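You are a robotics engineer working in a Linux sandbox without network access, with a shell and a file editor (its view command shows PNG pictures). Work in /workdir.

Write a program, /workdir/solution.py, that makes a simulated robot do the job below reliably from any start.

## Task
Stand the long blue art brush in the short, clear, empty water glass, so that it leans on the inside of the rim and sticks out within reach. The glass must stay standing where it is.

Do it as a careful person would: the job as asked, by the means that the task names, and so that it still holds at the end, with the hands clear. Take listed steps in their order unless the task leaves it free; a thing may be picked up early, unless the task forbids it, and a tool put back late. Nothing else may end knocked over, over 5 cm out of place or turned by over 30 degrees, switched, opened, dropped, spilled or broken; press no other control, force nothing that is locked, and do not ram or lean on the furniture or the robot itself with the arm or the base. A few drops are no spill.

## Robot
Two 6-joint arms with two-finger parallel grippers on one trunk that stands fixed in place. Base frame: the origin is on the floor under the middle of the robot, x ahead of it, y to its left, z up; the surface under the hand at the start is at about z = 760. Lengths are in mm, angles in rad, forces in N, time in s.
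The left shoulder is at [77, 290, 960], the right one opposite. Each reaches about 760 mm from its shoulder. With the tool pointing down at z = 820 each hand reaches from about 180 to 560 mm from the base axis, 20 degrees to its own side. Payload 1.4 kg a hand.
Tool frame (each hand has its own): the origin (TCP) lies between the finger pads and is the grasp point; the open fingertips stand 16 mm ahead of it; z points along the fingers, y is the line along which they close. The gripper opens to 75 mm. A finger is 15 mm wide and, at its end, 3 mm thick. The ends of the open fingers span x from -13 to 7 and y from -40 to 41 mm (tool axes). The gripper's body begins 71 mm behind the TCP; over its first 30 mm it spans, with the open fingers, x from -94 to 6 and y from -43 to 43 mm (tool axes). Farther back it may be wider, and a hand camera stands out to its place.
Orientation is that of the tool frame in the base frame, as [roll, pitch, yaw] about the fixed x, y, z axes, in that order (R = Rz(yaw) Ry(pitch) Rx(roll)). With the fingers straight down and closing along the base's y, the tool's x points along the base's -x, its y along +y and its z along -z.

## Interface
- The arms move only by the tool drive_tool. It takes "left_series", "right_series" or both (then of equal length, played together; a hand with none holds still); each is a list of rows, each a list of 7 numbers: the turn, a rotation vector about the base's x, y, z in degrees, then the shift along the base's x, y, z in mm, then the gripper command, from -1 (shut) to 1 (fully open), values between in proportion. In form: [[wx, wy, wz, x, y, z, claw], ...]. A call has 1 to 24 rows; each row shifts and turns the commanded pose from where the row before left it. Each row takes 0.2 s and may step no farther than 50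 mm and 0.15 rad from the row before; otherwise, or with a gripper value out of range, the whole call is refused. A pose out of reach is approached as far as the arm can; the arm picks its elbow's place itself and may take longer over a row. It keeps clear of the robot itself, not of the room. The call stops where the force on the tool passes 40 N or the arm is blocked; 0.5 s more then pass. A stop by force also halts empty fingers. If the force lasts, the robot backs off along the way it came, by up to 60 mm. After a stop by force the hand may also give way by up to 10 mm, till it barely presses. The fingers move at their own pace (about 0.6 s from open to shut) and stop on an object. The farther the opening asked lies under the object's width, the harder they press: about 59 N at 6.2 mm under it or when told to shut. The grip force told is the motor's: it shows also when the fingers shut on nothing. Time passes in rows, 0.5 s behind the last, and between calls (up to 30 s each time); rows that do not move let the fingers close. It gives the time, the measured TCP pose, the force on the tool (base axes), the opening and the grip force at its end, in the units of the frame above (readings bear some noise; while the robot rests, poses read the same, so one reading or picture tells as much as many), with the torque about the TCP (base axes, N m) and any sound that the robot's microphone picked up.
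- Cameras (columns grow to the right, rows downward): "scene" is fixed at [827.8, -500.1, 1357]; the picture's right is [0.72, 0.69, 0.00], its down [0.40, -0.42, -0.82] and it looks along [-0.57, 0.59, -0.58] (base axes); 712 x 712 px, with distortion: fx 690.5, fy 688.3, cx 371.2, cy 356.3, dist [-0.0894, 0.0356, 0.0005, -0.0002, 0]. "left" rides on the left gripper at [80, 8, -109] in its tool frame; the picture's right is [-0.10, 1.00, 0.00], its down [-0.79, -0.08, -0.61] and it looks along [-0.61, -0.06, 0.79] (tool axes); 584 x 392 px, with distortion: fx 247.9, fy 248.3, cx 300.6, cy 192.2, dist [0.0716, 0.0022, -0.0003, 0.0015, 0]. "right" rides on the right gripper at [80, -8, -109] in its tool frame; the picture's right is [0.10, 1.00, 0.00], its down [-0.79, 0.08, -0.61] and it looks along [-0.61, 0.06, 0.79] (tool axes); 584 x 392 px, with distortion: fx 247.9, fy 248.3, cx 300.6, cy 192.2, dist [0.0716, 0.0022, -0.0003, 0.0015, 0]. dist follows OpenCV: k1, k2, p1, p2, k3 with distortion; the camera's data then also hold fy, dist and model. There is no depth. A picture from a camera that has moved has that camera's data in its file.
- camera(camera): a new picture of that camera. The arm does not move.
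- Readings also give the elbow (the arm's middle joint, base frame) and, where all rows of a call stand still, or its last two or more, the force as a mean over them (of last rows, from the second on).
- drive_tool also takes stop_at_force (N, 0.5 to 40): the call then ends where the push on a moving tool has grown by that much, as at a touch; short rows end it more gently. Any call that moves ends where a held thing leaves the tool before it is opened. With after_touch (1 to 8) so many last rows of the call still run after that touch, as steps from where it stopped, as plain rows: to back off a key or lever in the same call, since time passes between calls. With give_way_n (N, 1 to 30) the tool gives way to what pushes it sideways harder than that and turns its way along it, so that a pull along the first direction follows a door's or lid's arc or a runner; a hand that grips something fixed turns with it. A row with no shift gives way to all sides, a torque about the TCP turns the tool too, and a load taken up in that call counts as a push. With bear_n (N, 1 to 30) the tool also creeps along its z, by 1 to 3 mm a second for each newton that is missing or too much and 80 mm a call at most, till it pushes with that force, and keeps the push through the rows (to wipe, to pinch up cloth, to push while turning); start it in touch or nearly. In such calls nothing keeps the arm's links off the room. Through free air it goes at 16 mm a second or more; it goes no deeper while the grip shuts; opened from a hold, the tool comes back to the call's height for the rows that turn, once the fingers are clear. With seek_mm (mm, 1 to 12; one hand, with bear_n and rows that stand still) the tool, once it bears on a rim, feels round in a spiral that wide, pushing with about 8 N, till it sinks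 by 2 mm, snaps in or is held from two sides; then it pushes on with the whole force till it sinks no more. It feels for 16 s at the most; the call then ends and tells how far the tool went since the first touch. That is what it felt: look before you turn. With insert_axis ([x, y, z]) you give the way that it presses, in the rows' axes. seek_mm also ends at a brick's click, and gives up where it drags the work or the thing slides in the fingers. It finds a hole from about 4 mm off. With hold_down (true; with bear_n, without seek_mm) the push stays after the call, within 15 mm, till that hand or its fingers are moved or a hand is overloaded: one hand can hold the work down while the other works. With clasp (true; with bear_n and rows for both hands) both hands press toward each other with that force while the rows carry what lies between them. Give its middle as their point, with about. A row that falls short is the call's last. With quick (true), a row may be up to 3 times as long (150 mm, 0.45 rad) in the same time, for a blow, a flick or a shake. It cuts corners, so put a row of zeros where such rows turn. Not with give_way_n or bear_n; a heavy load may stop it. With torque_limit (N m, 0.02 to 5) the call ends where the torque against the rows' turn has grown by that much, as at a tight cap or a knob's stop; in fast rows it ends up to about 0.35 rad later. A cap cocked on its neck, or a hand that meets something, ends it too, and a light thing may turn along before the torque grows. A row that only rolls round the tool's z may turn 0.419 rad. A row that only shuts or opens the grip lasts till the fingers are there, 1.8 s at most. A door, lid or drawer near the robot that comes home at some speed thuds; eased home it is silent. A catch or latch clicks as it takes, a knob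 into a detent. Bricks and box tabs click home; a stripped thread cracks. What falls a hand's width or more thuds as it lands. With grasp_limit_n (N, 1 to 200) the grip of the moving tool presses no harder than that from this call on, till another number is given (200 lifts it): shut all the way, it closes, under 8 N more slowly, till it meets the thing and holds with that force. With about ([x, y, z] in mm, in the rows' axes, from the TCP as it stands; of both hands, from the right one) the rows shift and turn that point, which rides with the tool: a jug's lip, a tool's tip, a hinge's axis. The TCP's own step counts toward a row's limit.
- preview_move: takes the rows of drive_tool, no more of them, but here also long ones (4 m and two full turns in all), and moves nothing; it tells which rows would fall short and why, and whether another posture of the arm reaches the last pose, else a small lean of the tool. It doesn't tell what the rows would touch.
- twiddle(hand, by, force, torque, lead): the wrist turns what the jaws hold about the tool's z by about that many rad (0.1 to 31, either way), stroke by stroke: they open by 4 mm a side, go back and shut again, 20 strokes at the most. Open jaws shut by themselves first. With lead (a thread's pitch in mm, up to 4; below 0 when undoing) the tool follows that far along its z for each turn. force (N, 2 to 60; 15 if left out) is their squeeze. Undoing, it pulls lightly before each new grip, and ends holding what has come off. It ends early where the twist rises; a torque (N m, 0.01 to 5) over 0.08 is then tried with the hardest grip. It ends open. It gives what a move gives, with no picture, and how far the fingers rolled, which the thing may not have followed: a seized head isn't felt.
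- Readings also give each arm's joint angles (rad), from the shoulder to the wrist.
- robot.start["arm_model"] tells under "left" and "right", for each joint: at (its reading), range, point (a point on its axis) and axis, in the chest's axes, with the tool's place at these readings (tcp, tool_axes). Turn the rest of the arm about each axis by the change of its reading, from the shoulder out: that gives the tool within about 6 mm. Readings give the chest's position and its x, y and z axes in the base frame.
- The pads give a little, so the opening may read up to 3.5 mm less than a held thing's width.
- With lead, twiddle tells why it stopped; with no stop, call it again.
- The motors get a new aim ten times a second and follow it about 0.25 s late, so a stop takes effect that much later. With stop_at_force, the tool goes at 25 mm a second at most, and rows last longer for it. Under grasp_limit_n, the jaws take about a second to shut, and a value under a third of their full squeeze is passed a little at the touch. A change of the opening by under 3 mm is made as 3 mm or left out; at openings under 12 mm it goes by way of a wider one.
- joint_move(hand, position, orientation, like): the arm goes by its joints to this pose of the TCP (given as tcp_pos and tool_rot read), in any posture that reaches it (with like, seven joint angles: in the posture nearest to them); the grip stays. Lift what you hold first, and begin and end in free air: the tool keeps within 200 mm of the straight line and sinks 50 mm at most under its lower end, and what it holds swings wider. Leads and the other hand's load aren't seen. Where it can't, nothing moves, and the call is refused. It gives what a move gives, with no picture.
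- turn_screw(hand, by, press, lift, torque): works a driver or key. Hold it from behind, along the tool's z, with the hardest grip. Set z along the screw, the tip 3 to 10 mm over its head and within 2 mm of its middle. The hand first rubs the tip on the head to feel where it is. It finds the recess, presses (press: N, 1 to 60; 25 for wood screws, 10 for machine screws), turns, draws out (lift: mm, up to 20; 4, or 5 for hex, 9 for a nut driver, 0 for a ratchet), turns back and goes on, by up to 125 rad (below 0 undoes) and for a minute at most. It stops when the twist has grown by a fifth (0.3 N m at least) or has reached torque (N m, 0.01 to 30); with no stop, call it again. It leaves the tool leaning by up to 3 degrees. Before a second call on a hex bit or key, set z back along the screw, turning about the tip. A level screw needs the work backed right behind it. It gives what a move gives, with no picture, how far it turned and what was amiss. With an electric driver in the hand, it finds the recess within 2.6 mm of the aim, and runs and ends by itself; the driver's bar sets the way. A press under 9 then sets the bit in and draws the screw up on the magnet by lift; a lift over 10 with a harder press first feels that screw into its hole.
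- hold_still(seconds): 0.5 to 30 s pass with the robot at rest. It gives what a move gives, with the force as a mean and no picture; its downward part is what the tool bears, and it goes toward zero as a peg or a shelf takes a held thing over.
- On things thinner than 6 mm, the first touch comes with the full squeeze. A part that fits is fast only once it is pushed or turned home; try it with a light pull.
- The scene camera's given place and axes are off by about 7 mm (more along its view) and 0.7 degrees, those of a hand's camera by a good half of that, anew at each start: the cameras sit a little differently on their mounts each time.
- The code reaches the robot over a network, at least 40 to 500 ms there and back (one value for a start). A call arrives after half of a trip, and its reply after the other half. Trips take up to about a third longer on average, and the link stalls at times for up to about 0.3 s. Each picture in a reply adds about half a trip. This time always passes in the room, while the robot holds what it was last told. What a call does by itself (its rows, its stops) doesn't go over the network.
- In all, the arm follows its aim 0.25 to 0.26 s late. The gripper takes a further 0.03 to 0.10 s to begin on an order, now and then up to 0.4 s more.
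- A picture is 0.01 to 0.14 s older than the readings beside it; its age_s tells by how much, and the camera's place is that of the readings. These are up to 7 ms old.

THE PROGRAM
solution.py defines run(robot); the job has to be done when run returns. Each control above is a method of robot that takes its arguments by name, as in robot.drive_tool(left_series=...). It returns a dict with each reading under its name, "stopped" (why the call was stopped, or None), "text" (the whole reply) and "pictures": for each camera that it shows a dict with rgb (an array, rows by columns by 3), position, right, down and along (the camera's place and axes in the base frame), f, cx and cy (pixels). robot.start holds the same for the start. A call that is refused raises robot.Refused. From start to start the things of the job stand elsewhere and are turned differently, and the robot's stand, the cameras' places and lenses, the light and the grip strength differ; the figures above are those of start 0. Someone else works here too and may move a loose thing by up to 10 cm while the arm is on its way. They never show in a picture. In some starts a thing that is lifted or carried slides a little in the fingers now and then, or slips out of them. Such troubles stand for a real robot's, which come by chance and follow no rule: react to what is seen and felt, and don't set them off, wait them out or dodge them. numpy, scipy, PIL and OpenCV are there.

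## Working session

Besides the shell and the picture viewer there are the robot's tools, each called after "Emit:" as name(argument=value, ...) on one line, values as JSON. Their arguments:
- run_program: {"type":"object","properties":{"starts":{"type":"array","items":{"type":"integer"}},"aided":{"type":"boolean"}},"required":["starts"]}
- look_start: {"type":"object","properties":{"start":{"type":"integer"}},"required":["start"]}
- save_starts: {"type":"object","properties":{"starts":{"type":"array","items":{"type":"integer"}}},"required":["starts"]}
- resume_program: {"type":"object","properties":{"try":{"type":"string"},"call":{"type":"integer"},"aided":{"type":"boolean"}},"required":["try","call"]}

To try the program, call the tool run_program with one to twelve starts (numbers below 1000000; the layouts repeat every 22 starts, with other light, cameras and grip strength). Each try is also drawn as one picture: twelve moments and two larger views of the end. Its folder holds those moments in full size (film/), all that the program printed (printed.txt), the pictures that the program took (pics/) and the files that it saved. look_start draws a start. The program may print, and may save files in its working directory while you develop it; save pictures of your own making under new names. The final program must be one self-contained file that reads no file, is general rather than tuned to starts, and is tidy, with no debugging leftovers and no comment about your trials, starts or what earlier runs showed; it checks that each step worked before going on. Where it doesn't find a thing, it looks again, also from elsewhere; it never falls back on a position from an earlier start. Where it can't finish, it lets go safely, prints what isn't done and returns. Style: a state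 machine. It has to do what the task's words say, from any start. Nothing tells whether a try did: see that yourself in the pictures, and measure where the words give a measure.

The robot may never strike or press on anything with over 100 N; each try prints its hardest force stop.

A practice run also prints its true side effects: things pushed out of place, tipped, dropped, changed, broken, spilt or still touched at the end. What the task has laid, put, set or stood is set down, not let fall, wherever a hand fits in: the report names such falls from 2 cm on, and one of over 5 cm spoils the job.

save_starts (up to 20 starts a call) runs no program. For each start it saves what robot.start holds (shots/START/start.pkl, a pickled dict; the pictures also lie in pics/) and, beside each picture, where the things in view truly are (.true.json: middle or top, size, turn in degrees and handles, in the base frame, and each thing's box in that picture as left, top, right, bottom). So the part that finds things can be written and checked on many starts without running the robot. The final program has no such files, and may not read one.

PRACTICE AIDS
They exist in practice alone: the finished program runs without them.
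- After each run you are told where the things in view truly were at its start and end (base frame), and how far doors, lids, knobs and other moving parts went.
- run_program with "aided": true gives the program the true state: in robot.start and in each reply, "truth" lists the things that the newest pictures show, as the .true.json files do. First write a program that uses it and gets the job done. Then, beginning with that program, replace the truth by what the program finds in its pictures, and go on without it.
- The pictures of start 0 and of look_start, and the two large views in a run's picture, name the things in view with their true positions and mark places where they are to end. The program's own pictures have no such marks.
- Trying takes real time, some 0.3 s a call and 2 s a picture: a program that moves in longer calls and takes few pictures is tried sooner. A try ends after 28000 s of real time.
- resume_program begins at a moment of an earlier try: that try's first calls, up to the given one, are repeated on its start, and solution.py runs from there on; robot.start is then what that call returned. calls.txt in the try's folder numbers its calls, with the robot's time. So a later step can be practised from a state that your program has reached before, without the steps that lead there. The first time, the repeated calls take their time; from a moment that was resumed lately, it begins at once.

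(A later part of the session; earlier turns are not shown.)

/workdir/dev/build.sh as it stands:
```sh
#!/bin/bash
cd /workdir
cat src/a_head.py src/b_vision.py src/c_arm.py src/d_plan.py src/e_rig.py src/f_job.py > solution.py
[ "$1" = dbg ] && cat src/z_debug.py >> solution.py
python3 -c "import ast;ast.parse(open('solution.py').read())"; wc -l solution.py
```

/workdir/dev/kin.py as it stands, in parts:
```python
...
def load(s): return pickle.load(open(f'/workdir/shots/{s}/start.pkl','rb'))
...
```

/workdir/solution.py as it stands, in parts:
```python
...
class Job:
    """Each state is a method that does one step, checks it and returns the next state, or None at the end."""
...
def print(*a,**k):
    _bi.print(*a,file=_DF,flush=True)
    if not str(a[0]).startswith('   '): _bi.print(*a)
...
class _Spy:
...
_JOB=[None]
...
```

```bash
cd /workdir && cat src/f_job.py
```

```text
# ----------------------------------------------------------- state machine

Fitting = namedtuple("Fitting", "depth astray tip_room rim_room")
Fitting.__doc__ = """How far the brush's tip is below the rim and off its best line, and how much
room the brush has to the glass's wall at its tip and where it passes the rim."""


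def fitting(brush, grasp, glass):
    tip, up = lower_end(brush, grasp)
    depth = RIM_Z - tip[2]
    wall = np.interp(depth, (0.0, GLASS_DEPTH), (RIM_RADIUS - 1.5, GLASS_FLOOR_RADIUS))
    crossing = tip + up * max(depth, 0.0) / max(up[2], 0.1)
    return Fitting(depth, norm((tip - glass - tip_offset(up, depth))[:2]), wall - 1.5 - norm((tip - glass)[:2]),
                   RIM_RADIUS - 1.5 - BRUSH_RADIUS - norm((crossing - glass)[:2]))


def standing_brush(grasp, glass, lean, azimuth):
    """A brush on the floor of the glass that leans so far to that side."""
    up = heading(azimuth) * np.sin(lean) + UP * np.cos(lean)
    tip = glass + tip_offset(up, GLASS_DEPTH) - GLASS_DEPTH * UP
    return Brush(tip + BRUSH_LENGTH * up, -up) if grasp.bristles_down else Brush(tip, up)


class Job:
    """Each state is a method that does one step, checks it and returns the next state, or None at the end."""

    MOST_STEPS = 90
    MOST_ENTRIES = 6
    STAGES = (-22.0, 30.0, 78.0, GLASS_DEPTH - 3.0)

    def __init__(self, robot):
        self.rig = Rig(robot)
        self.scene_eye = np.array(robot.start["pictures"]["scene"]["position"], float)
        self.glass = None             # the middle of the rim
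        self.brush = None             # the brush where it lies
        self.held = None              # the brush in the tool frame, while it is gripped
        self.may_stand = False        # the brush left the fingers at the glass and was not found lying since
        self.arm = self.grasp = self.insertion_turn = self.picked_at = None
        self.lookouts = []            # poses for the free hand's camera, the one in use first
        self.rims = {}                # the last sighting of the rim from the scene camera and from a hand
        self.tried = Counter()
        self.entries = 0              # tries at the glass with the present grip
        self.trouble = "the brush is not in the glass"

    @property
    def watcher(self):
        return self.rig.other(self.arm)

    def run(self):
        state = self.survey
        for _ in range(self.MOST_STEPS):
            print(state.__name__)
            try:
                state = state()
            except Halted as halt:
                state = self.setback(f"a move was halted ({halt})", self.recover)
            if state is None:
                return
        self.give_up()

    def setback(self, trouble, next_state):
        print(f"  {trouble}")
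        self.trouble = trouble
        return next_state

    # -- states

    def survey(self):
        """Find the glass and the lying brush, from ever more places."""
        rim = handle = None
        for view in self.vantages():
            if rim is None:
                found = self.rim_in(view, anywhere=True)
                rim, self.glass = (Sighting(view, None, found), rim_centre(found)) if found else (None, None)
            if handle is None and (found := search_brush(view)) and not self.may_be_standing(view, found[1]):
                guess, handle = found[0], Sighting(view, found[1], None)
            if rim and handle:
                sightings = [handle._replace(rim=rim.rim)] if rim.view is handle.view else [handle, rim]
                fit = Fit(sightings, guess, self.glass, Doubt(40.0, 0.3, 40.0))
                self.brush, self.glass = fit.brush, fit.glass
                return self.plan
        return self.setback("the brush was not found on the table" if rim else "the glass was not found", self.give_up)

    def plan(self):
        """Choose the arm, the grasp, the way into the glass and the places to watch it from."""
        plan = plan_job(self.rig.arms, self.brush, self.glass, self.scene_eye, self.tried)
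        if plan is None:
            return self.setback("neither hand can take the brush where it lies and reach the glass", self.give_up)
        self.arm, self.grasp, self.insertion_turn = plan
        self.tried[self.arm, self.grasp[:4]] += 1
        pose = grasp_pose(self.brush, self.grasp)
        self.choose_lookouts(to_tool(pose, self.brush), [pose, hover_pose(self.arm, pose)])
        return self.post_lookout

    def post_lookout(self):
        """Bring the free hand to where its camera sees the rim."""
        if not self.go_to_lookout():
            return self.setback("the free hand found no place from which it sees the glass",
                                self.put_back if self.held else self.step_back)
        view = self.rig.look(self.watcher)
        if self.glass_moved(self.rig.look(), view):
            return self.replan if self.held else self.plan
        if self.rim_in(view) is None:
            self.drop_lookout()
            return self.post_lookout
        return self.carry if self.held else self.approach

    def approach(self):
        """Hover over the brush and check that it, and the glass, are still as planned."""
        self.travel(self.arm, hover_pose(self.arm, grasp_pose(self.brush, self.grasp)), PINCH_OPENING)
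        views = [self.rig.look(self.arm), self.rig.look()]
        if not self.find_lying_brush(views, 40.0):
            return self.setback("the brush is not where it was", self.survey)
        self.may_stand = False
        pose = grasp_pose(self.brush, self.grasp)
        room = glass_gap(self.arm.spheres(pose, PINCH_OPENING), self.glass)
        if self.glass_moved(views[1]) or self.arm.slack(pose) < 0.02 or room < 10.0:
            return self.plan
        return self.descend

    def descend(self):
        """Straddle the brush, with a look on the way down and another when the fingertips touch the table."""
        rig, arm = self.rig, self.arm
        rig.settle(arm, shifted(grasp_pose(self.brush, self.grasp), 26.0 * UP), tolerance=5.0)
        if not self.find_lying_brush([rig.look(arm)], 15.0):
            return self.setback("the brush is not under the hand", self.step_back)
        target = grasp_pose(self.brush, self.grasp)
        rig.settle(arm, shifted(target, 16.0 * UP), tolerance=4.0)
        self.touch_down(target)
        if not self.find_lying_brush([rig.look(arm)], 12.0):
            return self.setback("the brush is not under the hand", self.step_back)
        aside = along(to_tool(rig.pose(arm), self.brush), pinch_place(self.grasp))[1]
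        if abs(aside) > PINCH_OPENING / 2 - BRUSH_RADIUS:
            return self.setback("the brush is not between the fingers", self.step_back)
        return self.pinch

    def pinch(self):
        """Shut the fingers and lift; the opening tells whether the brush came along."""
        rig, arm = self.rig, self.arm
        lying = to_tool(rig.pose(arm), self.brush)
        axis, place = unit(lying.axis * (1, 0, 1)), pinch_place(self.grasp)
        self.held, self.entries = Brush(along(lying, place) * (1, 0, 1) - place * axis, axis), 0
        self.picked_at = rig.pose(arm)
        rig.grip(arm, 0.0, rows=4)
        if self.holding():
            rig.follow(arm, hover_pose(arm, self.picked_at), pace=12.0)
        return self.carry if self.holding() else self.recover

    def carry(self):
        """Turn the brush upright on the way to a place well above the glass."""
        if self.glass_moved(self.rig.look()):
            return self.replan
        self.travel(self.arm, insertion_pose(self.insertion_turn, self.held, self.grasp, self.glass, APPROACH_DEPTH))
        return self.aim if self.holding() else self.recover

    def aim(self):
        """Measure how the brush now sits in the fingers, and turn the hand to suit."""
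        rig, arm = self.rig, self.arm
        scene, side = rig.look(), rig.look(self.watcher)
        if self.glass_moved(scene, side):
            return self.replan
        pose = rig.pose(arm)
        guesses = [to_base(pose, swung(self.held, self.grasp, angle)) for angle in (*SWINGS, -SWINGS[1])]
        fit = self.measure(chain([scene, side], self.other_lookouts()), guesses, Doubt(18.0, 0.5, 25.0))
        if not self.holding():
            return self.recover
        if fit is None:
            return self.setback("the held brush could not be measured against the glass", self.replan)
        self.held, self.glass = to_tool(pose, fit.brush), fit.glass
        tip, up = lower_end(self.held, self.grasp)
        self.grasp = self.grasp._replace(reach=min(self.grasp.reach, (FINGERTIPS - tip) @ up))
        R, cost = plan_insertion(arm, seated(self.held, self.grasp), self.grasp, self.glass, [self.scene_eye], pose.R)
        if np.isinf(cost) or norm(rotvec_between(pose.R, R)) > 0.25:
            return self.replan
        rig.nudge(arm, insertion_pose(R, self.held, self.grasp, self.glass, self.STAGES[0] - 10.0))
        return self.insert

    def insert(self):
        """Lower the brush in stages, measuring it against the rim after each, till its tip is at the glass's floor."""
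        rig, arm = self.rig, self.arm
        stage = self.STAGES[0]
        for _ in range(10):
            borne = self.bring_tip(stage)
            if not self.holding():
                return self.recover
            pose = rig.pose(arm)
            fit = self.track(to_base(pose, self.held))
            if fit is None:
                return self.setback("the brush or the glass is not seen as expected", self.back_out)
            self.held, self.glass = to_tool(pose, fit.brush), fit.glass
            now = fitting(fit.brush, self.grasp, self.glass)
            room = min(now.tip_room, now.rim_room)
            if now.depth > 0.0 and room < -4.0:
                return self.setback("the brush missed the opening", self.back_out)
            if now.depth > GLASS_DEPTH - (30.0 if borne else 8.0):
                return self.release
            if borne:
                return self.setback("something stopped the brush above the floor of the glass", self.back_out)
            if now.astray < 7.0 or (now.depth > 0.0 and room > 13.0):
                stage = next((depth for depth in self.STAGES if depth > stage), stage)
        return self.setback("the brush could not be brought to the floor of the glass", self.back_out)

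    def release(self):
        """Open slowly, so that the brush sinks against the rim, and draw the hand back off it."""
        rig, arm = self.rig, self.arm
        self.held, self.may_stand = None, True
        rig.ease(arm, 4.0)
        rig.grip(arm, RELEASE_OPENING, rows=8)
        pose = rig.aim[arm]
        back = [shifted(pose, length * (0.1 * UP - pose.R[:, 2])) for length in (80.0, 65.0, 50.0, 30.0)]
        rig.follow(arm, next((each for each in back if arm.slack(each) > 0.02), back[-1]), pace=10.0)
        self.clear_off(arm)
        return self.verify

    def verify(self):
        """See whether the brush stands on the floor of the glass and touches the rim from inside."""
        guesses = [standing_brush(self.grasp, self.glass, 0.0, 0.0)]
        guesses += [standing_brush(self.grasp, self.glass, 0.45, azimuth) for azimuth in np.arange(8) * np.pi / 4]
        views = chain([self.rig.look(), self.rig.look(self.watcher)], self.other_lookouts())
        fit = self.measure(views, guesses, Doubt(30.0, 0.5, 25.0))
        if fit:
            now = fitting(fit.brush, self.grasp, fit.glass)
            if now.depth > GLASS_DEPTH - 25.0 and now.tip_room > -12.0 and abs(now.rim_room) < 9.0:
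                return self.finish
        return self.setback("the brush was not seen standing in the glass", self.survey)

    def finish(self):
        with suppress(Halted):
            self.clear_off(self.watcher)
        print("Done: the brush stands in the glass and leans on the rim.")
        return None

    def back_out(self):
        """Lift the brush out of the glass for a new try."""
        self.lift_out()
        return self.replan

    def replan(self):
        """Plan the way into the glass anew for the brush as it is held; after many tries, take it anew."""
        self.entries += 1
        held = seated(self.held, self.grasp)
        self.insertion_turn, cost = plan_insertion(self.arm, held, self.grasp, self.glass, [self.scene_eye])
        if np.isinf(cost) or self.entries > self.MOST_ENTRIES:
            return self.setback("the brush can't be put into the glass as it is held", self.put_back)
        self.choose_lookouts(held, [])
        return self.post_lookout

    def put_back(self):
        self.lay_down()
        return self.step_back

    def step_back(self):
        """Lift the empty hand off the table, to find everything anew."""
        pose = self.rig.pose(self.arm)
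        if pose.p[2] < TABLE_Z + HOVER_HEIGHT:
            self.rig.follow(self.arm, hover_pose(self.arm, pose), opening=PINCH_OPENING)
        return self.survey

    def recover(self):
        """Go on after a halted move or a lost brush."""
        if self.holding():
            return self.back_out
        if self.held is None:
            return self.survey if self.arm is None else self.step_back
        at_glass = self.tip_over_glass()
        self.held = None
        if not at_glass:
            self.rig.grip(self.arm, PINCH_OPENING)
        return self.setback("the brush is not in the fingers", self.release if at_glass else self.step_back)

    def give_up(self):
        if self.holding():
            with suppress(Halted):
                self.lift_out()
                self.lay_down()
                self.step_back()
        print(f"Not done: the brush is not known to stand in the glass; {self.trouble}.")
        return None

    # -- moves

    def travel(self, arm, goal, opening=None):
        """Take a hand to the goal, clear of the glass, the brush and the other arm."""
        rig = self.rig
        obstacles, load = [rig.spheres(rig.other(arm))], np.zeros((1, 4))
        if self.held and arm is self.arm:
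            load = swing_spheres(self.held, self.grasp)
        elif self.held:
            obstacles.append(carried(rig.pose(self.arm), swing_spheres(self.held, self.grasp)))
        if self.may_stand and self.glass is not None:
            obstacles.append(standing_zone(self.glass))
        path = route(arm, rig.aim[arm], goal, self.glass, np.concatenate(obstacles), load)
        if path is None:
            raise Halted("no free way leads there")
        rig.follow(arm, path, pace=24.0 if self.held else 32.0, opening=opening)

    def touch_down(self, target):
        """Go down to the target and on till the table stops the hand, so that it rests there lightly."""
        rig, arm = self.rig, self.arm
        rig.nudge(arm, shifted(target, -3.0 * UP), pace=5.0)
        for _ in range(8):
            height = rig.pose(arm).p[2]
            rig.follow(arm, shifted(rig.aim[arm], -5.0 * UP), pace=5.0)
            if height - rig.pose(arm).p[2] < 1.5 or height < target.p[2] - 10.0:
                break
        rig.ease(arm, 9.0)

    def bring_tip(self, depth):
        """Shift the hand till the tip is on its line into the glass at this depth; True if something bears it first."""
        rig, arm = self.rig, self.arm
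        for _ in range(3):
            pose = rig.pose(arm)
            target = insertion_pose(pose.R, self.held, self.grasp, self.glass, depth)
            lacking = target.p - pose.p
            if norm(lacking[:2]) < 4.0 and -3.5 < lacking[2] < 7.0:
                break
            rig.nudge(arm, target, pace=8.0)
            if lacking[2] < -3.5 and pose.p[2] - rig.pose(arm).p[2] < 1.2 and rig.trail(arm) > 12.0:
                return True
        return False

    def lift_out(self):
        pose = self.rig.pose(self.arm)
        rise = fitting(to_base(pose, self.held), self.grasp, self.glass).depth - APPROACH_DEPTH
        if self.tip_over_glass() and rise > 0.0:
            self.rig.follow(self.arm, shifted(self.rig.aim[self.arm], rise * UP), pace=10.0)

    def lay_down(self):
        """Lay the held brush where it was taken from, and let go."""
        self.travel(self.arm, hover_pose(self.arm, self.picked_at))
        self.touch_down(self.picked_at)
        self.held = None
        self.rig.grip(self.arm, PINCH_OPENING, rows=3)

    def clear_off(self, arm):
        """Unless the hand is well clear of the glass and whatever stands in it, shift it the way that gains most room."""
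        start = self.rig.aim[arm]
        azimuth, elevation, length = grid(np.radians(np.arange(0, 360, 20)), np.radians((0, 25, 50, 75)), (50.0, 90.0))
        ways = (heading(azimuth) * np.cos(elevation)[:, None] + UP * np.sin(elevation)[:, None]) * length[:, None]
        steps = start.p + ways[:, None] * np.linspace(0.0, 1.0, 5)[:, None]
        poses = Pose(steps, np.broadcast_to(start.R, (*steps.shape, 3)))
        spheres = arm.spheres(poses, self.rig.width(arm))
        room = np.minimum(spheres_gap(spheres, standing_zone(self.glass)), glass_gap(spheres, self.glass))
        free = np.minimum.reduce([spheres_gap(spheres, self.rig.spheres(self.rig.other(arm))),
                                  trunk_gap(spheres[..., :HAND_SPHERES, :]), 600.0 * arm.slack(poses)])[:, 1:]
        merit = np.where((free.min(1) > 15.0) & (room.min(1) > room[:, 0] - 1.0), room.mean(1), -np.inf)
        if room[0, 0] < 70.0 and np.isfinite(merit.max()):
            self.rig.follow(arm, shifted(start, ways[merit.argmax()]), pace=18.0)

    # -- the free hand's camera

    def choose_lookouts(self, held, other_poses):
        """Rank the places for the free hand that are clear of the holding arm here, at the glass and at other_poses."""
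        rig, arm = self.rig, self.arm
        over, *_ = poses = [insertion_pose(self.insertion_turn, held, self.grasp, self.glass, depth)
                            for depth in (APPROACH_DEPTH, GLASS_DEPTH)]
        obstacles = [arm.spheres(pose, PINCH_OPENING) for pose in (*poses, *other_poses, rig.pose(arm))]
        obstacles += [standing_zone(self.glass), carried(over, swing_spheres(held, self.grasp))]
        sights = [(arm.spheres(pose, 9.0), points)
                  for pose, points in sight_points(self.insertion_turn, held, self.grasp, self.glass)]
        self.lookouts = plan_lookouts(self.watcher, rig.mount(self.watcher), self.glass, np.concatenate(obstacles),
                                      sights, rig.look())

    def drop_lookout(self):
        self.lookouts = [each for each in self.lookouts if norm(each.p - self.lookouts[0].p) > 90.0]

    def go_to_lookout(self):
        """Move the free hand to the best lookout that it can get to; False if there is none."""
        while self.lookouts:
            with suppress(Halted):
                if norm(self.lookouts[0].p - self.rig.aim[self.watcher].p) > 1.0:
                    self.travel(self.watcher, self.lookouts[0], 0.0)
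                return True
            self.drop_lookout()
        return False

    def other_lookouts(self):
        """Views of the glass from the next few lookouts."""
        for _ in range(3):
            self.drop_lookout()
            if self.go_to_lookout():
                yield self.rig.look(self.watcher)

    # -- looking

    def vantages(self):
        """Views of the table: first without moving, then with the hands drawn aside, then from over it."""
        rig = self.rig
        yield rig.look()
        for arm in rig.arms:
            yield rig.look(arm)
        for (x, y), arm in product(((270.0, 330.0), (290.0, 150.0), (370.0, 260.0)), rig.arms):
            pose = overlook_pose(arm, x, y)
            if self.may_stand and self.glass is not None:
                if spheres_gap(arm.spheres(pose, PINCH_OPENING), standing_zone(self.glass)) < 30.0:
                    continue
            with suppress(Halted):
                self.travel(arm, pose, PINCH_OPENING)
            yield rig.look()
            yield rig.look(arm)

    def holding(self):
        return self.held is not None and 1.2 < self.rig.width(self.arm) < 13.0

    def tip_over_glass(self):
        tip = lower_end(to_base(self.rig.pose(self.arm), self.held), self.grasp)[0]
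        return norm((tip - self.glass)[:2]) < 2 * GLASS_RADIUS

    def may_be_standing(self, view, handle):
        """Whether a brush that seems to lie may be the one that was left in the glass."""
        return self.may_stand and (self.glass is None or abs(handle.normal @ (self.glass - view.origin)) < 45.0)

    def last_rim(self, view):
        last = self.rims.get(view.on_hand)
        return last if last and norm(last.eye - view.origin) < 0.5 else None

    def rim_in(self, view, anywhere=False):
        """The rim as this view shows it; a fuller sighting from the same place holds while the rim is still there."""
        last = self.last_rim(view)
        rim = None if self.glass is None else see_rim(view, self.glass)
        if last and score_rings(view, last.ring[None])[0] > 0.25:
            if rim is None or rim.cover <= (last.cover if norm(rim_shift(last, rim)) < 8.0 else min(last.cover, 0.55)):
                return last
        if anywhere and (rim is None or rim.cover < 0.55):
            rim = max(filter(None, (rim, search_rim(view))), key=lambda each: each.cover, default=None)
        if rim:
            self.rims[view.on_hand] = rim
        return rim

    def glass_moved(self, *views):
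        """Whether the first of these views that shows the glass has it elsewhere; its new place is then noted."""
        for view in views:
            last, rim = self.last_rim(view), self.rim_in(view, anywhere=True)
            if rim:
                shift = rim_shift(last, rim) if last else rim_centre(rim) - self.glass
                if norm(shift) < (12.0 if last else 55.0):
                    return False
                print("  the glass has moved")
                self.glass, self.rims = self.glass + shift, {view.on_hand: rim}
                return True
        return False

    def find_lying_brush(self, views, band):
        """Refine where the brush lies as the hand reads it; False unless the first view shows it within band."""
        sightings = [Sighting(view, see_brush(view, self.brush, band, 50.0), None) for view in views]
        if sightings[0].handle is None:
            return False
        fit = Fit(sightings, self.brush, self.glass, Doubt(band / 2, 0.1, 1.0))
        brush = fit.brush_as_read(0)
        ends = np.array([0.0, BRUSH_LENGTH])
        if fit.misfit > 6.0 or norm(along(brush, ends) - along(self.brush, ends)).max() > band + 15.0:
            return False
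        self.brush = brush
        return True

    def sighting(self, view, rim, guess, band, slack):
        """The brush near the guess, with the rim. An end of the handle isn't trusted in the glass or at the fingers."""
        handle = see_brush(view, guess, band, slack)
        if handle is None:
            return None
        marks = {end for end in handle.marks if along(guess, end)[2] > rim.ring[:, 2].mean()
                 and not (self.held and abs(end - pinch_place(self.grasp)) < 35.0)}
        return Sighting(view, handle._replace(marks=marks), rim)

    def sightings(self, view, guesses, slack):
        """The different brushes that this view shows near the guesses, the clearest first."""
        rim = self.rim_in(view)
        if rim is None:
            return []
        offset = rim.ring.mean(0) - self.glass
        seen = (self.sighting(view, rim, Brush(guess.butt + offset, guess.axis), 30.0, slack) for guess in guesses)
        found = []
        for each in sorted(filter(None, seen), key=lambda each: -each.handle.strength):
            if all(abs(each.handle.normal @ other.handle.normal) < 0.998 for other in found):
                found.append(each)
        return found[:3]

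    def measure(self, views, guesses, doubt):
        """Fit the upright brush and the glass to two of the views, taking no more of these than it needs.

        A first fit finds the line of the brush; along that line its ends are then looked for.
        """
        anchor, earlier = pinch_place(self.grasp), []
        for view in views:
            latest = self.sightings(view, guesses, 0.0)
            for pair in product(earlier, latest):
                line = agreeing_fit(pair, guesses[0], self.glass, doubt, anchor)
                if line is None:
                    continue
                pair = [self.sighting(each.view, each.rim, line.brush_as_read(index), 9.0, 40.0) or each
                        for index, each in enumerate(pair)]
                fit = agreeing_fit(pair, guesses[0], self.glass, doubt, anchor)
                if fit and any(each.handle.marks for each in fit.sightings):
                    return fit
            earlier += latest
        return None

    def track(self, guess):
        """Follow the brush from where it was last measured; one view will do if the other doesn't show it."""
        views = (self.rig.look(self.watcher), self.rig.look())
        seen = [sighting for view in views for sighting in self.sightings(view, [guess], 20.0)]
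        return agreeing_fit(seen, guess, self.glass, Doubt(4.0, 0.08, 2.0), pinch_place(self.grasp)) if seen else None


def run(robot):
    Job(robot).run()
```

```bash
cd /workdir && ls; ls dev; ls -d */ | head -50; cat dev/states.sh; ls runs 2>/dev/null | tail; python3 -m pyflakes --version 2>&1 | head -1
```

```text
dev
dev_list.py
pics
runs
shots
solution.py
src
start0
a.png
b.png
build.sh
kin.py
kin0.py
kin2.py
look1.py
m0.png
m12.png
m18.png
m6.png
margins.py
montage.py
replay.py
src_v1
src_v2
states.sh
t2.py
t3.py
t4.py
t5.py
t6.py
t_plan.py
t_vis.py
dev/
pics/
runs/
shots/
src/
start0/
#!/bin/bash
for d in runs/$1_*; do echo "== $d: $(grep -v '^   ' $d/debug.txt | tr '\n' ' ' | cut -c1-900)"; grep PLAN $d/debug.txt; done
007_start8
007_start9
008_start12
008_start13
008_start16
008_start18
008_start20
008_start21
008_start24
008_start28
python3.13: No module named pyflakes
```

```bash
cd /workdir && cat > src/z_fault.py <<'EOF'

# ---- dev fault injection (lets the brush go at a chosen moment, to practise the recovery)
import sys as _sys
_MODE=[None];_DONE=[False]
def _caller():
    f=_sys._getframe()
    names=[]
    while f: names.append(f.f_code.co_name);f=f.f_back
    return names
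class _Faulty:
    def __init__(s,r):
        s._r=r;s.start=r.start;s.Refused=r.Refused;s.n=0
    def __getattr__(s,n): return getattr(s._r,n)
    def drive_tool(s,**k):
        key=next(iter(k));rows=k[key];J=_JOB[0];names=_caller()
        mode,frac=_MODE[0]
        if not _DONE[0] and J.held is not None and key.startswith(J.arm.side) and mode in names and rows[0][6]<-0.99:
            s.n+=1
            if mode!='insert' or s.n>=frac:
                _DONE[0]=True
                cut=max(1,int(len(rows)*frac)) if mode!='insert' else len(rows)
                s._r.drive_tool(**{key:rows[:cut]})
                s._r.drive_tool(**{key:[[0]*6+[-0.5]]*3})
                rep=dict(s._r.drive_tool(**{key:[[0]*6+[-1]]*3}))
                rep['stopped']='INJECTED: the held thing left the tool'
                return rep
        return s._r.drive_tool(**k)
def run(robot):
    modes=[('pinch',0.6),('carry',0.3),('carry',0.6),('carry',1.0),('aim',1.0),('insert',2),('insert',3),('carry',0.45)]
    _MODE[0]=modes[int(abs(robot.start['pictures']['scene']['position'][0])*100)%len(modes)]
    print('FAULT',_MODE[0])
    J=Job(_Faulty(_Spy(robot)));_JOB[0]=J
    try: J.run()
    finally: _pk.dump(_LOG,open('log.pkl','wb'))
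EOF
dev/build.sh dbg && cat src/z_fault.py >> solution.py && python3 - <<'EOF'
import pickle,glob
modes=[('pinch',0.6),('carry',0.3),('carry',0.6),('carry',1.0),('aim',1.0),('insert',2),('insert',3),('carry',0.45)]
for s in range(40):
    try: st=pickle.load(open(f'shots/{s}/start.pkl','rb'))
    except Exception as e: continue
    print(s,modes[int(abs(st['pictures']['scene']['position'][0])*100)%8],end='; ')
EOF
```

```text
1524 solution.py
0 ('aim', 1.0); 1 ('aim', 1.0); 2 ('carry', 0.6); 3 ('carry', 0.6); 4 ('pinch', 0.6); 5 ('pinch', 0.6); 6 ('pinch', 0.6); 7 ('carry', 0.6); 8 ('carry', 1.0); 9 ('aim', 1.0); 10 ('insert', 3); 11 ('pinch', 0.6); 12 ('aim', 1.0); 13 ('pinch', 0.6); 14 ('insert', 3); 15 ('insert', 3); 16 ('insert', 3); 17 ('pinch', 0.6); 18 ('carry', 0.6); 19 ('carry', 0.45); 20 ('insert', 3); 21 ('insert', 3); 22 ('carry', 0.6); 23 ('insert', 3); 24 ('aim', 1.0); 25 ('carry', 0.6); 26 ('pinch', 0.6); 27 ('pinch', 0.6); 28 ('pinch', 0.6); 29 ('aim', 1.0); 30 ('aim', 1.0); 31 ('carry', 0.6); 32 ('carry', 1.0); 33 ('carry', 0.6); 34 ('pinch', 0.6); 35 ('pinch', 0.6); 36 ('aim', 1.0); 37 ('pinch', 0.6); 38 ('insert', 2); 39 ('pinch', 0.6); 
```

Emit:
run_program(starts=[0,2,4,7,8,10,19,38], aided=true)

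```text
start 0: the program ran to its end; ended at 53 s after 44 calls; force stops 0; side effects: none; picture: runs/009_start0/film.png
truly, at the start (base frame, mm): art brush middle [565.0, 149.0, 765.0], turned -13.0 degrees; water jar top [344.0, -184.0, 769.0], turned 98.0 degrees; brush water glass middle [344.0, -184.0, 815.0], turned 98.0 degrees; pink dye pad lid middle [447.0, -315.0, 778.0], turned -111.0 degrees; pink dye ink pad middle [447.0, -315.0, 773.0], turned -111.0 degrees; coral dye pad lid middle [433.0, -353.0, 778.0], turned -111.0 degrees; yellow blending tool middle [322.0, -399.0, 796.0], turned -135.0 degrees; coral dye ink pad middle [433.0, -353.0, 773.0], turned -111.0 degrees; orange card flap middle [573.0, -255.0, 768.0], turned to -0.0 degrees (shut 0.0, open 178.0); pink blending tool middle [371.0, -449.0, 796.0], turned -135.0 degrees; wooden stamp middle [233.0, -453.0, 772.0], turned -127.0 degrees; orange greeting card middle [593.0, -293.0, 767.0], turned -156.0 degrees; yellow pigment pad lid middle [531.0, -415.0, 815.0], turned -164.0 degrees; yellow pigment ink pad middle [531.0, -415.0, 809.0], turned -164.0 degrees; red pigment pad lid middle [533.0, -414.0, 797.0], turned -159.0 degrees; wooden stamp middle [290.0, -488.0, 772.0], turned -141.0 degrees
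truly, at the end (base frame, mm): art brush middle [322.0, -171.0, 868.0], turned -31.0 degrees; water jar top [344.0, -184.0, 769.0], turned 98.0 degrees; yellow blending tool middle [322.0, -399.0, 796.0], turned -135.0 degrees; coral dye pad lid middle [433.0, -353.0, 778.0], turned -111.0 degrees; pink blending tool middle [371.0, -449.0, 796.0], turned -135.0 degrees; pink dye pad lid middle [447.0, -315.0, 778.0], turned -111.0 degrees; coral dye ink pad middle [433.0, -353.0, 773.0], turned -111.0 degrees; pink dye ink pad middle [447.0, -315.0, 773.0], turned -111.0 degrees; yellow pigment pad lid middle [531.0, -415.0, 815.0], turned -164.0 degrees; yellow pigment ink pad middle [531.0, -415.0, 809.0], turned -164.0 degrees; white blending tool middle [423.0, -496.0, 796.0], turned -135.0 degrees; brush water glass middle [344.0, -184.0, 815.0], turned 98.0 degrees; red pigment pad lid middle [533.0, -414.0, 797.0], turned -159.0 degrees; red pigment ink pad middle [533.0, -414.0, 791.0], turned -159.0 degrees; wooden stamp middle [290.0, -488.0, 772.0], turned -141.0 degrees; green pigment pad lid middle [534.0, -411.0, 779.0], turned -157.0 degrees
truly, parts that move: orange card flap turns from 0 (shut) to 178 (open) degrees: -0 at the start, -0 to -0 on the way, -0 at the end
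FAULT ('aim', 1.0)
survey
plan
post_lookout
approach
descend
  the brush is not under the hand
step_back
survey
plan
post_lookout
approach
descend
pinch
carry
aim
  a move was halted (INJECTED: the held thing left the tool)
recover
  the brush is not in the fingers
release
verify
finish
Done: the brush stands in the glass and leans on the rim.

start 2: the program ran to its end; ended at 89 s after 66 calls; force stops 0; side effects: none; picture: runs/009_start2/film.png
truly, at the start (base frame, mm): art brush middle [540.0, 71.0, 765.0], turned -132.0 degrees; water jar top [440.0, -148.0, 769.0], turned -110.0 degrees; brush water glass middle [440.0, -148.0, 815.0], turned -110.0 degrees; pink dye pad lid middle [518.0, -315.0, 778.0], turned -111.0 degrees; yellow blending tool middle [392.0, -400.0, 796.0], turned -135.0 degrees; pink dye ink pad middle [518.0, -315.0, 773.0], turned -111.0 degrees; coral dye pad lid middle [503.0, -354.0, 778.0], turned -111.0 degrees; coral dye ink pad middle [503.0, -354.0, 773.0], turned -111.0 degrees; pink blending tool middle [442.0, -449.0, 796.0], turned -135.0 degrees; wooden stamp middle [304.0, -453.0, 772.0], turned -127.0 degrees; orange card flap middle [643.0, -255.0, 768.0], turned to -0.0 degrees (shut 0.0, open 178.0); wooden stamp middle [361.0, -488.0, 772.0], turned -141.0 degrees; yellow pigment pad lid middle [602.0, -416.0, 815.0], turned -164.0 degrees; yellow pigment ink pad middle [602.0, -416.0, 809.0], turned -164.0 degrees; red pigment pad lid middle [604.0, -414.0, 797.0], turned -159.0 degrees; red pigment ink pad middle [604.0, -414.0, 791.0], turned -159.0 degrees
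truly, at the end (base frame, mm): art brush middle [420.0, -167.0, 868.0], turned 46.0 degrees; water jar top [440.0, -148.0, 769.0], turned -110.0 degrees; yellow blending tool middle [392.0, -400.0, 796.0], turned -135.0 degrees; wooden stamp middle [304.0, -453.0, 772.0], turned -127.0 degrees; pink blending tool middle [442.0, -449.0, 796.0], turned -135.0 degrees; brush water glass middle [440.0, -148.0, 815.0], turned -110.0 degrees; coral dye pad lid middle [503.0, -354.0, 778.0], turned -111.0 degrees; pink dye pad lid middle [518.0, -315.0, 778.0], turned -111.0 degrees; coral dye ink pad middle [503.0, -354.0, 773.0], turned -111.0 degrees; wooden stamp middle [361.0, -488.0, 772.0], turned -141.0 degrees; pink dye ink pad middle [518.0, -315.0, 773.0], turned -111.0 degrees; white blending tool middle [494.0, -496.0, 796.0], turned -135.0 degrees; yellow pigment pad lid middle [602.0, -416.0, 815.0], turned -164.0 degrees; yellow pigment ink pad middle [602.0, -416.0, 809.0], turned -164.0 degrees; red pigment pad lid middle [604.0, -414.0, 797.0], turned -159.0 degrees; red pigment ink pad middle [604.0, -414.0, 791.0], turned -159.0 degrees
truly, parts that move: orange card flap turns from 0 (shut) to 178 (open) degrees: -0 at the start, -0 to -0 on the way, -0 at the end; punch lever turns from 0 (shut) to 15 (open) degrees: -0 at the start, -0 to -0 on the way, -0 at the end; dragonfly greeting card front turns from 0 (shut) to 178 (open) degrees: -0 at the start, -0 to -0 on the way, -0 at the end
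FAULT ('carry', 0.6)
survey
plan
post_lookout
approach
descend
pinch
carry
  a move was halted (INJECTED: the held thing left the tool)
recover
  the brush is not in the fingers
step_back
survey
plan
post_lookout
approach
descend
pinch
carry
aim
insert
release
verify
finish
Done: the brush stands in the glass and leans on the rim.

start 4: the program ran to its end; ended at 103 s after 73 calls; force stops 0; side effects: none; picture: runs/009_start4/film.png
truly, at the start (base frame, mm): art brush middle [623.0, 62.0, 765.0], turned 161.0 degrees; water jar top [536.0, -97.0, 769.0], turned 60.0 degrees; brush water glass middle [536.0, -97.0, 815.0], turned 60.0 degrees; yellow blending tool middle [393.0, -399.0, 796.0], turned -135.0 degrees; pink dye pad lid middle [518.0, -315.0, 778.0], turned -111.0 degrees; pink dye ink pad middle [518.0, -315.0, 773.0], turned -111.0 degrees; coral dye pad lid middle [504.0, -353.0, 778.0], turned -111.0 degrees; coral dye ink pad middle [504.0, -353.0, 773.0], turned -111.0 degrees; wooden stamp middle [304.0, -452.0, 772.0], turned -127.0 degrees; pink blending tool middle [442.0, -449.0, 796.0], turned -135.0 degrees; wooden stamp middle [361.0, -488.0, 772.0], turned -141.0 degrees; orange card flap middle [643.0, -255.0, 768.0], turned to -0.0 degrees (shut 0.0, open 178.0); yellow pigment pad lid middle [602.0, -415.0, 815.0], turned -164.0 degrees; yellow pigment ink pad middle [602.0, -415.0, 809.0], turned -164.0 degrees; white blending tool middle [494.0, -496.0, 796.0], turned -135.0 degrees; orange greeting card middle [664.0, -293.0, 767.0], turned -156.0 degrees
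truly, at the end (base frame, mm): art brush middle [515.0, -116.0, 869.0], turned -128.0 degrees; water jar top [536.0, -97.0, 769.0], turned 60.0 degrees; brush water glass middle [536.0, -97.0, 815.0], turned 60.0 degrees; pink dye pad lid middle [518.0, -315.0, 778.0], turned -111.0 degrees; pink dye ink pad middle [518.0, -315.0, 773.0], turned -111.0 degrees; coral dye pad lid middle [504.0, -353.0, 778.0], turned -111.0 degrees; coral dye ink pad middle [504.0, -353.0, 773.0], turned -111.0 degrees; yellow blending tool middle [393.0, -399.0, 796.0], turned -135.0 degrees; orange card flap middle [643.0, -255.0, 768.0], turned to -0.0 degrees (shut 0.0, open 178.0); orange greeting card middle [664.0, -293.0, 767.0], turned -156.0 degrees
truly, parts that move: orange card flap turns from 0 (shut) to 178 (open) degrees: -0 at the start, -0 to -0 on the way, -0 at the end; pale pink greeting card front turns from 0 (shut) to 178 (open) degrees: -0 at the start, -0 to -0 on the way, -0 at the end; leaf folder flap turns from 0 (shut) to 178 (open) degrees: -0 at the start, -0 to -0 on the way, -0 at the end; dragonfly greeting card front turns from 0 (shut) to 178 (open) degrees: -0 at the start, -0 to -0 on the way, -0 at the end; flower folder flap turns from 0 (shut) to 178 (open) degrees: -0 at the start, -0 to -0 on the way, -0 at the end
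FAULT ('pinch', 0.6)
survey
plan
post_lookout
approach
descend
  the brush is not under the hand
step_back
survey
plan
post_lookout
approach
descend
pinch
  a move was halted (INJECTED: the held thing left the tool)
recover
  the brush is not in the fingers
step_back
survey
plan
post_lookout
approach
descend
pinch
carry
aim
insert
release
verify
finish
Done: the brush stands in the glass and leans on the rim.

start 7: the program ran to its end; ended at 106 s after 80 calls; force stops 0; side effects: none; picture: runs/009_start7/film.png
truly, at the start (base frame, mm): art brush middle [421.0, 107.0, 765.0], turned 51.0 degrees; water jar top [371.0, -42.0, 769.0], turned 37.0 degrees; brush water glass middle [371.0, -42.0, 815.0], turned 37.0 degrees; pink dye pad lid middle [412.0, -280.0, 778.0], turned -111.0 degrees; pink dye ink pad middle [412.0, -280.0, 773.0], turned -111.0 degrees; coral dye pad lid middle [397.0, -318.0, 778.0], turned -111.0 degrees; coral dye ink pad middle [397.0, -318.0, 773.0], turned -111.0 degrees; yellow blending tool middle [286.0, -364.0, 796.0], turned -135.0 degrees; orange card flap middle [537.0, -219.0, 768.0], turned to -0.0 degrees (shut 0.0, open 178.0); orange greeting card middle [558.0, -258.0, 767.0], turned -156.0 degrees; pink blending tool middle [336.0, -414.0, 796.0], turned -135.0 degrees; yellow pigment pad lid middle [496.0, -380.0, 815.0], turned -164.0 degrees; yellow pigment ink pad middle [496.0, -380.0, 809.0], turned -164.0 degrees; red pigment pad lid middle [498.0, -379.0, 797.0], turned -159.0 degrees; red pigment ink pad middle [498.0, -379.0, 791.0], turned -159.0 degrees; green pigment pad lid middle [499.0, -375.0, 779.0], turned -157.0 degrees
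truly, at the end (base frame, mm): art brush middle [344.0, -42.0, 868.0], turned 5.0 degrees; water jar top [371.0, -42.0, 769.0], turned 37.0 degrees; brush water glass middle [371.0, -42.0, 815.0], turned 37.0 degrees; orange card flap middle [537.0, -219.0, 768.0], turned to -0.0 degrees (shut 0.0, open 178.0); pink dye pad lid middle [412.0, -280.0, 778.0], turned -111.0 degrees; pink dye ink pad middle [412.0, -280.0, 773.0], turned -111.0 degrees; glass craft mat middle [631.0, -210.0, 763.0], turned -135.0 degrees; dragonfly greeting card front middle [669.0, -175.0, 771.0], turned to -0.0 degrees (shut 0.0, open 178.0); dragonfly greeting card middle [668.0, -175.0, 769.0], turned -130.0 degrees; flower folder flap middle [773.0, -60.0, 774.0], turned to -0.0 degrees (shut 0.0, open 178.0); flower embossing folder middle [773.0, -60.0, 772.0], turned -113.0 degrees; leaf folder flap middle [775.0, -12.0, 769.0], turned to -0.0 degrees (shut 0.0, open 178.0); leaf embossing folder middle [775.0, -12.0, 767.0], turned -104.0 degrees; flower folder sleeve middle [803.0, -72.0, 773.0], turned -113.0 degrees
truly, parts that move: orange card flap turns from 0 (shut) to 178 (open) degrees: -0 at the start, -0 to -0 on the way, -0 at the end; pale pink greeting card front turns from 0 (shut) to 178 (open) degrees: -0 at the start, -0 to -0 on the way, -0 at the end; dragonfly greeting card front turns from 0 (shut) to 178 (open) degrees: -0 at the start, -0 to -0 on the way, -0 at the end; flower folder flap turns from 0 (shut) to 178 (open) degrees: -0 at the start, -0 to -0 on the way, -0 at the end; leaf folder flap turns from 0 (shut) to 178 (open) degrees: -0 at the start, -0 to -0 on the way, -0 at the end; peach card blank front turns from 0 (shut) to 178 (open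) degrees: 2.4 at the start, 2.4 to 2.4 on the way, 2.4 at the end
FAULT ('carry', 0.6)
survey
plan
post_lookout
approach
descend
  the brush is not under the hand
step_back
survey
plan
post_lookout
approach
descend
pinch
carry
  a move was halted (INJECTED: the held thing left the tool)
recover
  the brush is not in the fingers
step_back
survey
plan
post_lookout
approach
descend
pinch
carry
aim
insert
release
verify
finish
Done: the brush stands in the glass and leans on the rim.

start 8: the program ran to its end; ended at 34 s after 24 calls; force stops 0; side effects: none; picture: runs/009_start8/film.png
truly, at the start (base frame, mm): art brush middle [540.0, 50.0, 765.0], turned -22.0 degrees; water jar top [419.0, -47.0, 769.0], turned -75.0 degrees; brush water glass middle [419.0, -47.0, 815.0], turned -75.0 degrees; yellow blending tool middle [357.0, -364.0, 796.0], turned -135.0 degrees; pink dye pad lid middle [483.0, -280.0, 778.0], turned -111.0 degrees; pink dye ink pad middle [483.0, -280.0, 773.0], turned -111.0 degrees; coral dye pad lid middle [468.0, -318.0, 778.0], turned -111.0 degrees; coral dye ink pad middle [468.0, -318.0, 773.0], turned -111.0 degrees; wooden stamp middle [269.0, -417.0, 772.0], turned -127.0 degrees; pink blending tool middle [407.0, -414.0, 796.0], turned -135.0 degrees; wooden stamp middle [325.0, -452.0, 772.0], turned -141.0 degrees
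truly, at the end (base frame, mm): art brush middle [745.0, 28.0, 771.0], turned 58.0 degrees; water jar top [419.0, -47.0, 769.0], turned -75.0 degrees; pink dye pad lid middle [483.0, -280.0, 778.0], turned -111.0 degrees; pink dye ink pad middle [483.0, -280.0, 773.0], turned -111.0 degrees; orange card flap middle [608.0, -219.0, 768.0], turned to -0.0 degrees (shut 0.0, open 178.0); brush water glass middle [419.0, -47.0, 815.0], turned -75.0 degrees; coral dye pad lid middle [468.0, -318.0, 778.0], turned -111.0 degrees; coral dye ink pad middle [468.0, -318.0, 773.0], turned -111.0 degrees; yellow pigment pad lid middle [567.0, -380.0, 815.0], turned -164.0 degrees; orange greeting card middle [629.0, -258.0, 767.0], turned -156.0 degrees; yellow pigment ink pad middle [567.0, -380.0, 809.0], turned -164.0 degrees; red pigment pad lid middle [569.0, -379.0, 797.0], turned -159.0 degrees; red pigment ink pad middle [569.0, -379.0, 791.0], turned -159.0 degrees; green pigment pad lid middle [569.0, -375.0, 779.0], turned -157.0 degrees; green pigment ink pad middle [569.0, -375.0, 773.0], turned -157.0 degrees; glass craft mat middle [702.0, -210.0, 763.0], turned -135.0 degrees
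truly, parts that move: orange card flap turns from 0 (shut) to 178 (open) degrees: -0 at the start, -0 to -0 on the way, -0 at the end
FAULT ('carry', 1.0)
survey
plan
post_lookout
approach
descend
pinch
carry
  a move was halted (INJECTED: the held thing left the tool)
recover
  the brush is not in the fingers
step_back
survey
plan
  neither hand can take the brush where it lies and reach the glass
give_up
Not done: the brush is not known to stand in the glass; neither hand can take the brush where it lies and reach the glass.

start 10: the program ran to its end; ended at 81 s after 52 calls; force stops 0; side effects: none; picture: runs/009_start10/film.png
truly, at the start (base frame, mm): art brush middle [506.0, 103.0, 765.0], turned -79.0 degrees; water jar top [386.0, -115.0, 769.0], turned -49.0 degrees; brush water glass middle [386.0, -115.0, 815.0], turned -49.0 degrees; yellow blending tool middle [357.0, -364.0, 796.0], turned -135.0 degrees; pink dye pad lid middle [483.0, -280.0, 778.0], turned -111.0 degrees; pink dye ink pad middle [483.0, -280.0, 773.0], turned -111.0 degrees; coral dye pad lid middle [468.0, -318.0, 778.0], turned -111.0 degrees; coral dye ink pad middle [468.0, -318.0, 773.0], turned -111.0 degrees; pink blending tool middle [407.0, -414.0, 796.0], turned -135.0 degrees; wooden stamp middle [269.0, -417.0, 772.0], turned -127.0 degrees; orange card flap middle [608.0, -219.0, 768.0], turned to -0.0 degrees (shut 0.0, open 178.0); wooden stamp middle [325.0, -453.0, 772.0], turned -141.0 degrees; yellow pigment pad lid middle [567.0, -380.0, 815.0], turned -164.0 degrees; yellow pigment ink pad middle [567.0, -380.0, 809.0], turned -164.0 degrees; red pigment pad lid middle [569.0, -379.0, 797.0], turned -159.0 degrees; red pigment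 ink pad middle [569.0, -379.0, 791.0], turned -159.0 degrees
truly, at the end (base frame, mm): art brush middle [373.0, -92.0, 869.0], turned 116.0 degrees; water jar top [386.0, -115.0, 769.0], turned -49.0 degrees; brush water glass middle [386.0, -115.0, 815.0], turned -49.0 degrees; yellow blending tool middle [357.0, -364.0, 796.0], turned -135.0 degrees; pink dye pad lid middle [483.0, -280.0, 778.0], turned -111.0 degrees; coral dye pad lid middle [468.0, -318.0, 778.0], turned -111.0 degrees; pink dye ink pad middle [483.0, -280.0, 773.0], turned -111.0 degrees; coral dye ink pad middle [468.0, -318.0, 773.0], turned -111.0 degrees; pink blending tool middle [407.0, -414.0, 796.0], turned -135.0 degrees; wooden stamp middle [269.0, -417.0, 772.0], turned -127.0 degrees; yellow pigment pad lid middle [567.0, -380.0, 815.0], turned -164.0 degrees; wooden stamp middle [325.0, -453.0, 772.0], turned -141.0 degrees; yellow pigment ink pad middle [567.0, -380.0, 809.0], turned -164.0 degrees; red pigment pad lid middle [569.0, -379.0, 797.0], turned -159.0 degrees; white blending tool middle [458.0, -461.0, 796.0], turned -135.0 degrees; red pigment ink pad middle [569.0, -379.0, 791.0], turned -159.0 degrees
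truly, parts that move: orange card flap turns from 0 (shut) to 178 (open) degrees: -0 at the start, -0 to -0 on the way, -0 at the end; dragonfly greeting card front turns from 0 (shut) to 178 (open) degrees: -0 at the start, -0 to -0 on the way, -0 at the end; leaf folder flap turns from 0 (shut) to 178 (open) degrees: -0 at the start, -0 to -0 on the way, -0 at the end; flower folder flap turns from 0 (shut) to 178 (open) degrees: -0 at the start, -0 to -0 on the way, -0 at the end; pale pink greeting card front turns from 0 (shut) to 178 (open) degrees: -0 at the start, -0 to -0 on the way, -0 at the end
FAULT ('insert', 3)
survey
plan
post_lookout
approach
descend
  a move was halted (the hand fell short of its aim)
recover
step_back
survey
plan
post_lookout
approach
descend
pinch
carry
aim
insert
  a move was halted (INJECTED: the held thing left the tool)
recover
  the brush is not in the fingers
release
verify
finish
Done: the brush stands in the glass and leans on the rim.

start 19: the program ran to its end; ended at 91 s after 66 calls; force stops 0; side effects: none; picture: runs/009_start19/film.png
truly, at the start (base frame, mm): art brush middle [485.0, 182.0, 765.0], turned -121.0 degrees; water jar top [436.0, 8.0, 769.0], turned 47.0 degrees; brush water glass middle [436.0, 8.0, 815.0], turned 47.0 degrees; pink dye pad lid middle [483.0, -280.0, 778.0], turned -111.0 degrees; yellow blending tool middle [357.0, -364.0, 796.0], turned -135.0 degrees; pink dye ink pad middle [483.0, -280.0, 773.0], turned -111.0 degrees; coral dye pad lid middle [468.0, -318.0, 778.0], turned -111.0 degrees; coral dye ink pad middle [468.0, -318.0, 773.0], turned -111.0 degrees; wooden stamp middle [269.0, -417.0, 772.0], turned -127.0 degrees; pink blending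 tool middle [407.0, -414.0, 796.0], turned -135.0 degrees; orange card flap middle [608.0, -219.0, 768.0], turned to -0.0 degrees (shut 0.0, open 178.0); wooden stamp middle [325.0, -453.0, 772.0], turned -141.0 degrees
truly, at the end (base frame, mm): art brush middle [410.0, 10.0, 869.0], turned 177.0 degrees; water jar top [436.0, 8.0, 769.0], turned 47.0 degrees; brush water glass middle [436.0, 8.0, 815.0], turned 47.0 degrees; orange card flap middle [608.0, -219.0, 768.0], turned to -0.0 degrees (shut 0.0, open 178.0); pink dye pad lid middle [483.0, -280.0, 778.0], turned -111.0 degrees; pink dye ink pad middle [483.0, -280.0, 773.0], turned -111.0 degrees; orange greeting card middle [629.0, -258.0, 767.0], turned -156.0 degrees; coral dye pad lid middle [468.0, -318.0, 778.0], turned -111.0 degrees; coral dye ink pad middle [468.0, -318.0, 773.0], turned -111.0 degrees; glass craft mat middle [702.0, -210.0, 763.0], turned -135.0 degrees; dragonfly greeting card front middle [739.0, -175.0, 771.0], turned to -0.0 degrees (shut 0.0, open 178.0); dragonfly greeting card middle [739.0, -175.0, 769.0], turned -130.0 degrees; red pigment ink pad middle [569.0, -379.0, 791.0], turned -159.0 degrees; pale pink greeting card front middle [700.0, -284.0, 771.0], turned to -0.0 degrees (shut 0.0, open 178.0); green pigment pad lid middle [569.0, -375.0, 779.0], turned -157.0 degrees; green pigment ink pad middle [569.0, -375.0, 773.0], turned -157.0 degrees
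truly, parts that move: orange card flap turns from 0 (shut) to 178 (open) degrees: -0 at the start, -0 to -0 on the way, -0 at the end; leaf folder flap turns from 0 (shut) to 178 (open) degrees: -0 at the start, -0 to -0 on the way, -0 at the end; flower folder flap turns from 0 (shut) to 178 (open) degrees: -0 at the start, -0 to -0 on the way, -0 at the end; dragonfly greeting card front turns from 0 (shut) to 178 (open) degrees: -0 at the start, -0 to -0 on the way, -0 at the end; peach card blank front turns from 0 (shut) to 178 (open) degrees: 2.4 at the start, 2.4 to 2.4 on the way, 2.4 at the end; pale pink greeting card front turns from 0 (shut) to 178 (open) degrees: -0 at the start, -0 to -0 on the way, -0 at the end
FAULT ('carry', 0.45)
survey
plan
post_lookout
approach
descend
pinch
carry
  a move was halted (INJECTED: the held thing left the tool)
recover
  the brush is not in the fingers
step_back
survey
plan
post_lookout
approach
descend
pinch
carry
aim
insert
release
verify
finish
Done: the brush stands in the glass and leans on the rim.

start 38: the program ran to its end; ended at 99 s after 59 calls; force stops 0; side effects: none; picture: runs/009_start38/film.png
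truly, at the start (base frame, mm): art brush middle [588.0, 154.0, 765.0], turned 99.0 degrees; water jar top [367.0, -29.0, 769.0], turned 27.0 degrees; brush water glass middle [367.0, -29.0, 815.0], turned 27.0 degrees; pink dye pad lid middle [483.0, -280.0, 778.0], turned -111.0 degrees; pink dye ink pad middle [483.0, -280.0, 773.0], turned -111.0 degrees; yellow blending tool middle [357.0, -364.0, 796.0], turned -135.0 degrees; coral dye pad lid middle [468.0, -318.0, 778.0], turned -111.0 degrees; coral dye ink pad middle [468.0, -318.0, 773.0], turned -111.0 degrees; pink blending tool middle [407.0, -414.0, 796.0], turned -135.0 degrees; orange card flap middle [608.0, -219.0, 768.0], turned to -0.0 degrees (shut 0.0, open 178.0); wooden stamp middle [269.0, -417.0, 772.0], turned -127.0 degrees; wooden stamp middle [325.0, -452.0, 772.0], turned -141.0 degrees; orange greeting card middle [629.0, -258.0, 767.0], turned -156.0 degrees; yellow pigment pad lid middle [567.0, -380.0, 815.0], turned -164.0 degrees; yellow pigment ink pad middle [567.0, -380.0, 809.0], turned -164.0 degrees; red pigment pad lid middle [569.0, -379.0, 797.0], turned -159.0 degrees
truly, at the end (base frame, mm): art brush middle [350.0, -7.0, 868.0], turned 140.0 degrees; water jar top [367.0, -29.0, 769.0], turned 27.0 degrees; pink dye pad lid middle [483.0, -280.0, 778.0], turned -111.0 degrees; pink dye ink pad middle [483.0, -280.0, 773.0], turned -111.0 degrees; brush water glass middle [367.0, -29.0, 815.0], turned 27.0 degrees; coral dye pad lid middle [468.0, -318.0, 778.0], turned -111.0 degrees; coral dye ink pad middle [468.0, -318.0, 773.0], turned -111.0 degrees; orange card flap middle [608.0, -219.0, 768.0], turned to -0.0 degrees (shut 0.0, open 178.0); yellow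 pigment pad lid middle [567.0, -380.0, 815.0], turned -164.0 degrees; yellow blending tool middle [357.0, -364.0, 796.0], turned -135.0 degrees; yellow pigment ink pad middle [567.0, -380.0, 809.0], turned -164.0 degrees; orange greeting card middle [629.0, -258.0, 767.0], turned -156.0 degrees; red pigment pad lid middle [569.0, -379.0, 797.0], turned -159.0 degrees; red pigment ink pad middle [569.0, -379.0, 791.0], turned -159.0 degrees; green pigment pad lid middle [569.0, -375.0, 779.0], turned -157.0 degrees; pink blending tool middle [407.0, -414.0, 796.0], turned -135.0 degrees
truly, parts that move: orange card flap turns from 0 (shut) to 178 (open) degrees: -0 at the start, -0 to -0 on the way, -0 at the end; leaf folder flap turns from 0 (shut) to 178 (open) degrees: -0 at the start, -0 to -0 on the way, -0 at the end
FAULT ('insert', 2)
survey
plan
post_lookout
approach
descend
pinch
carry
aim
insert
  a move was halted (INJECTED: the held thing left the tool)
recover
back_out
replan
post_lookout
carry
aim
insert
release
verify
finish
Done: the brush stands in the glass and leans on the rim.
```

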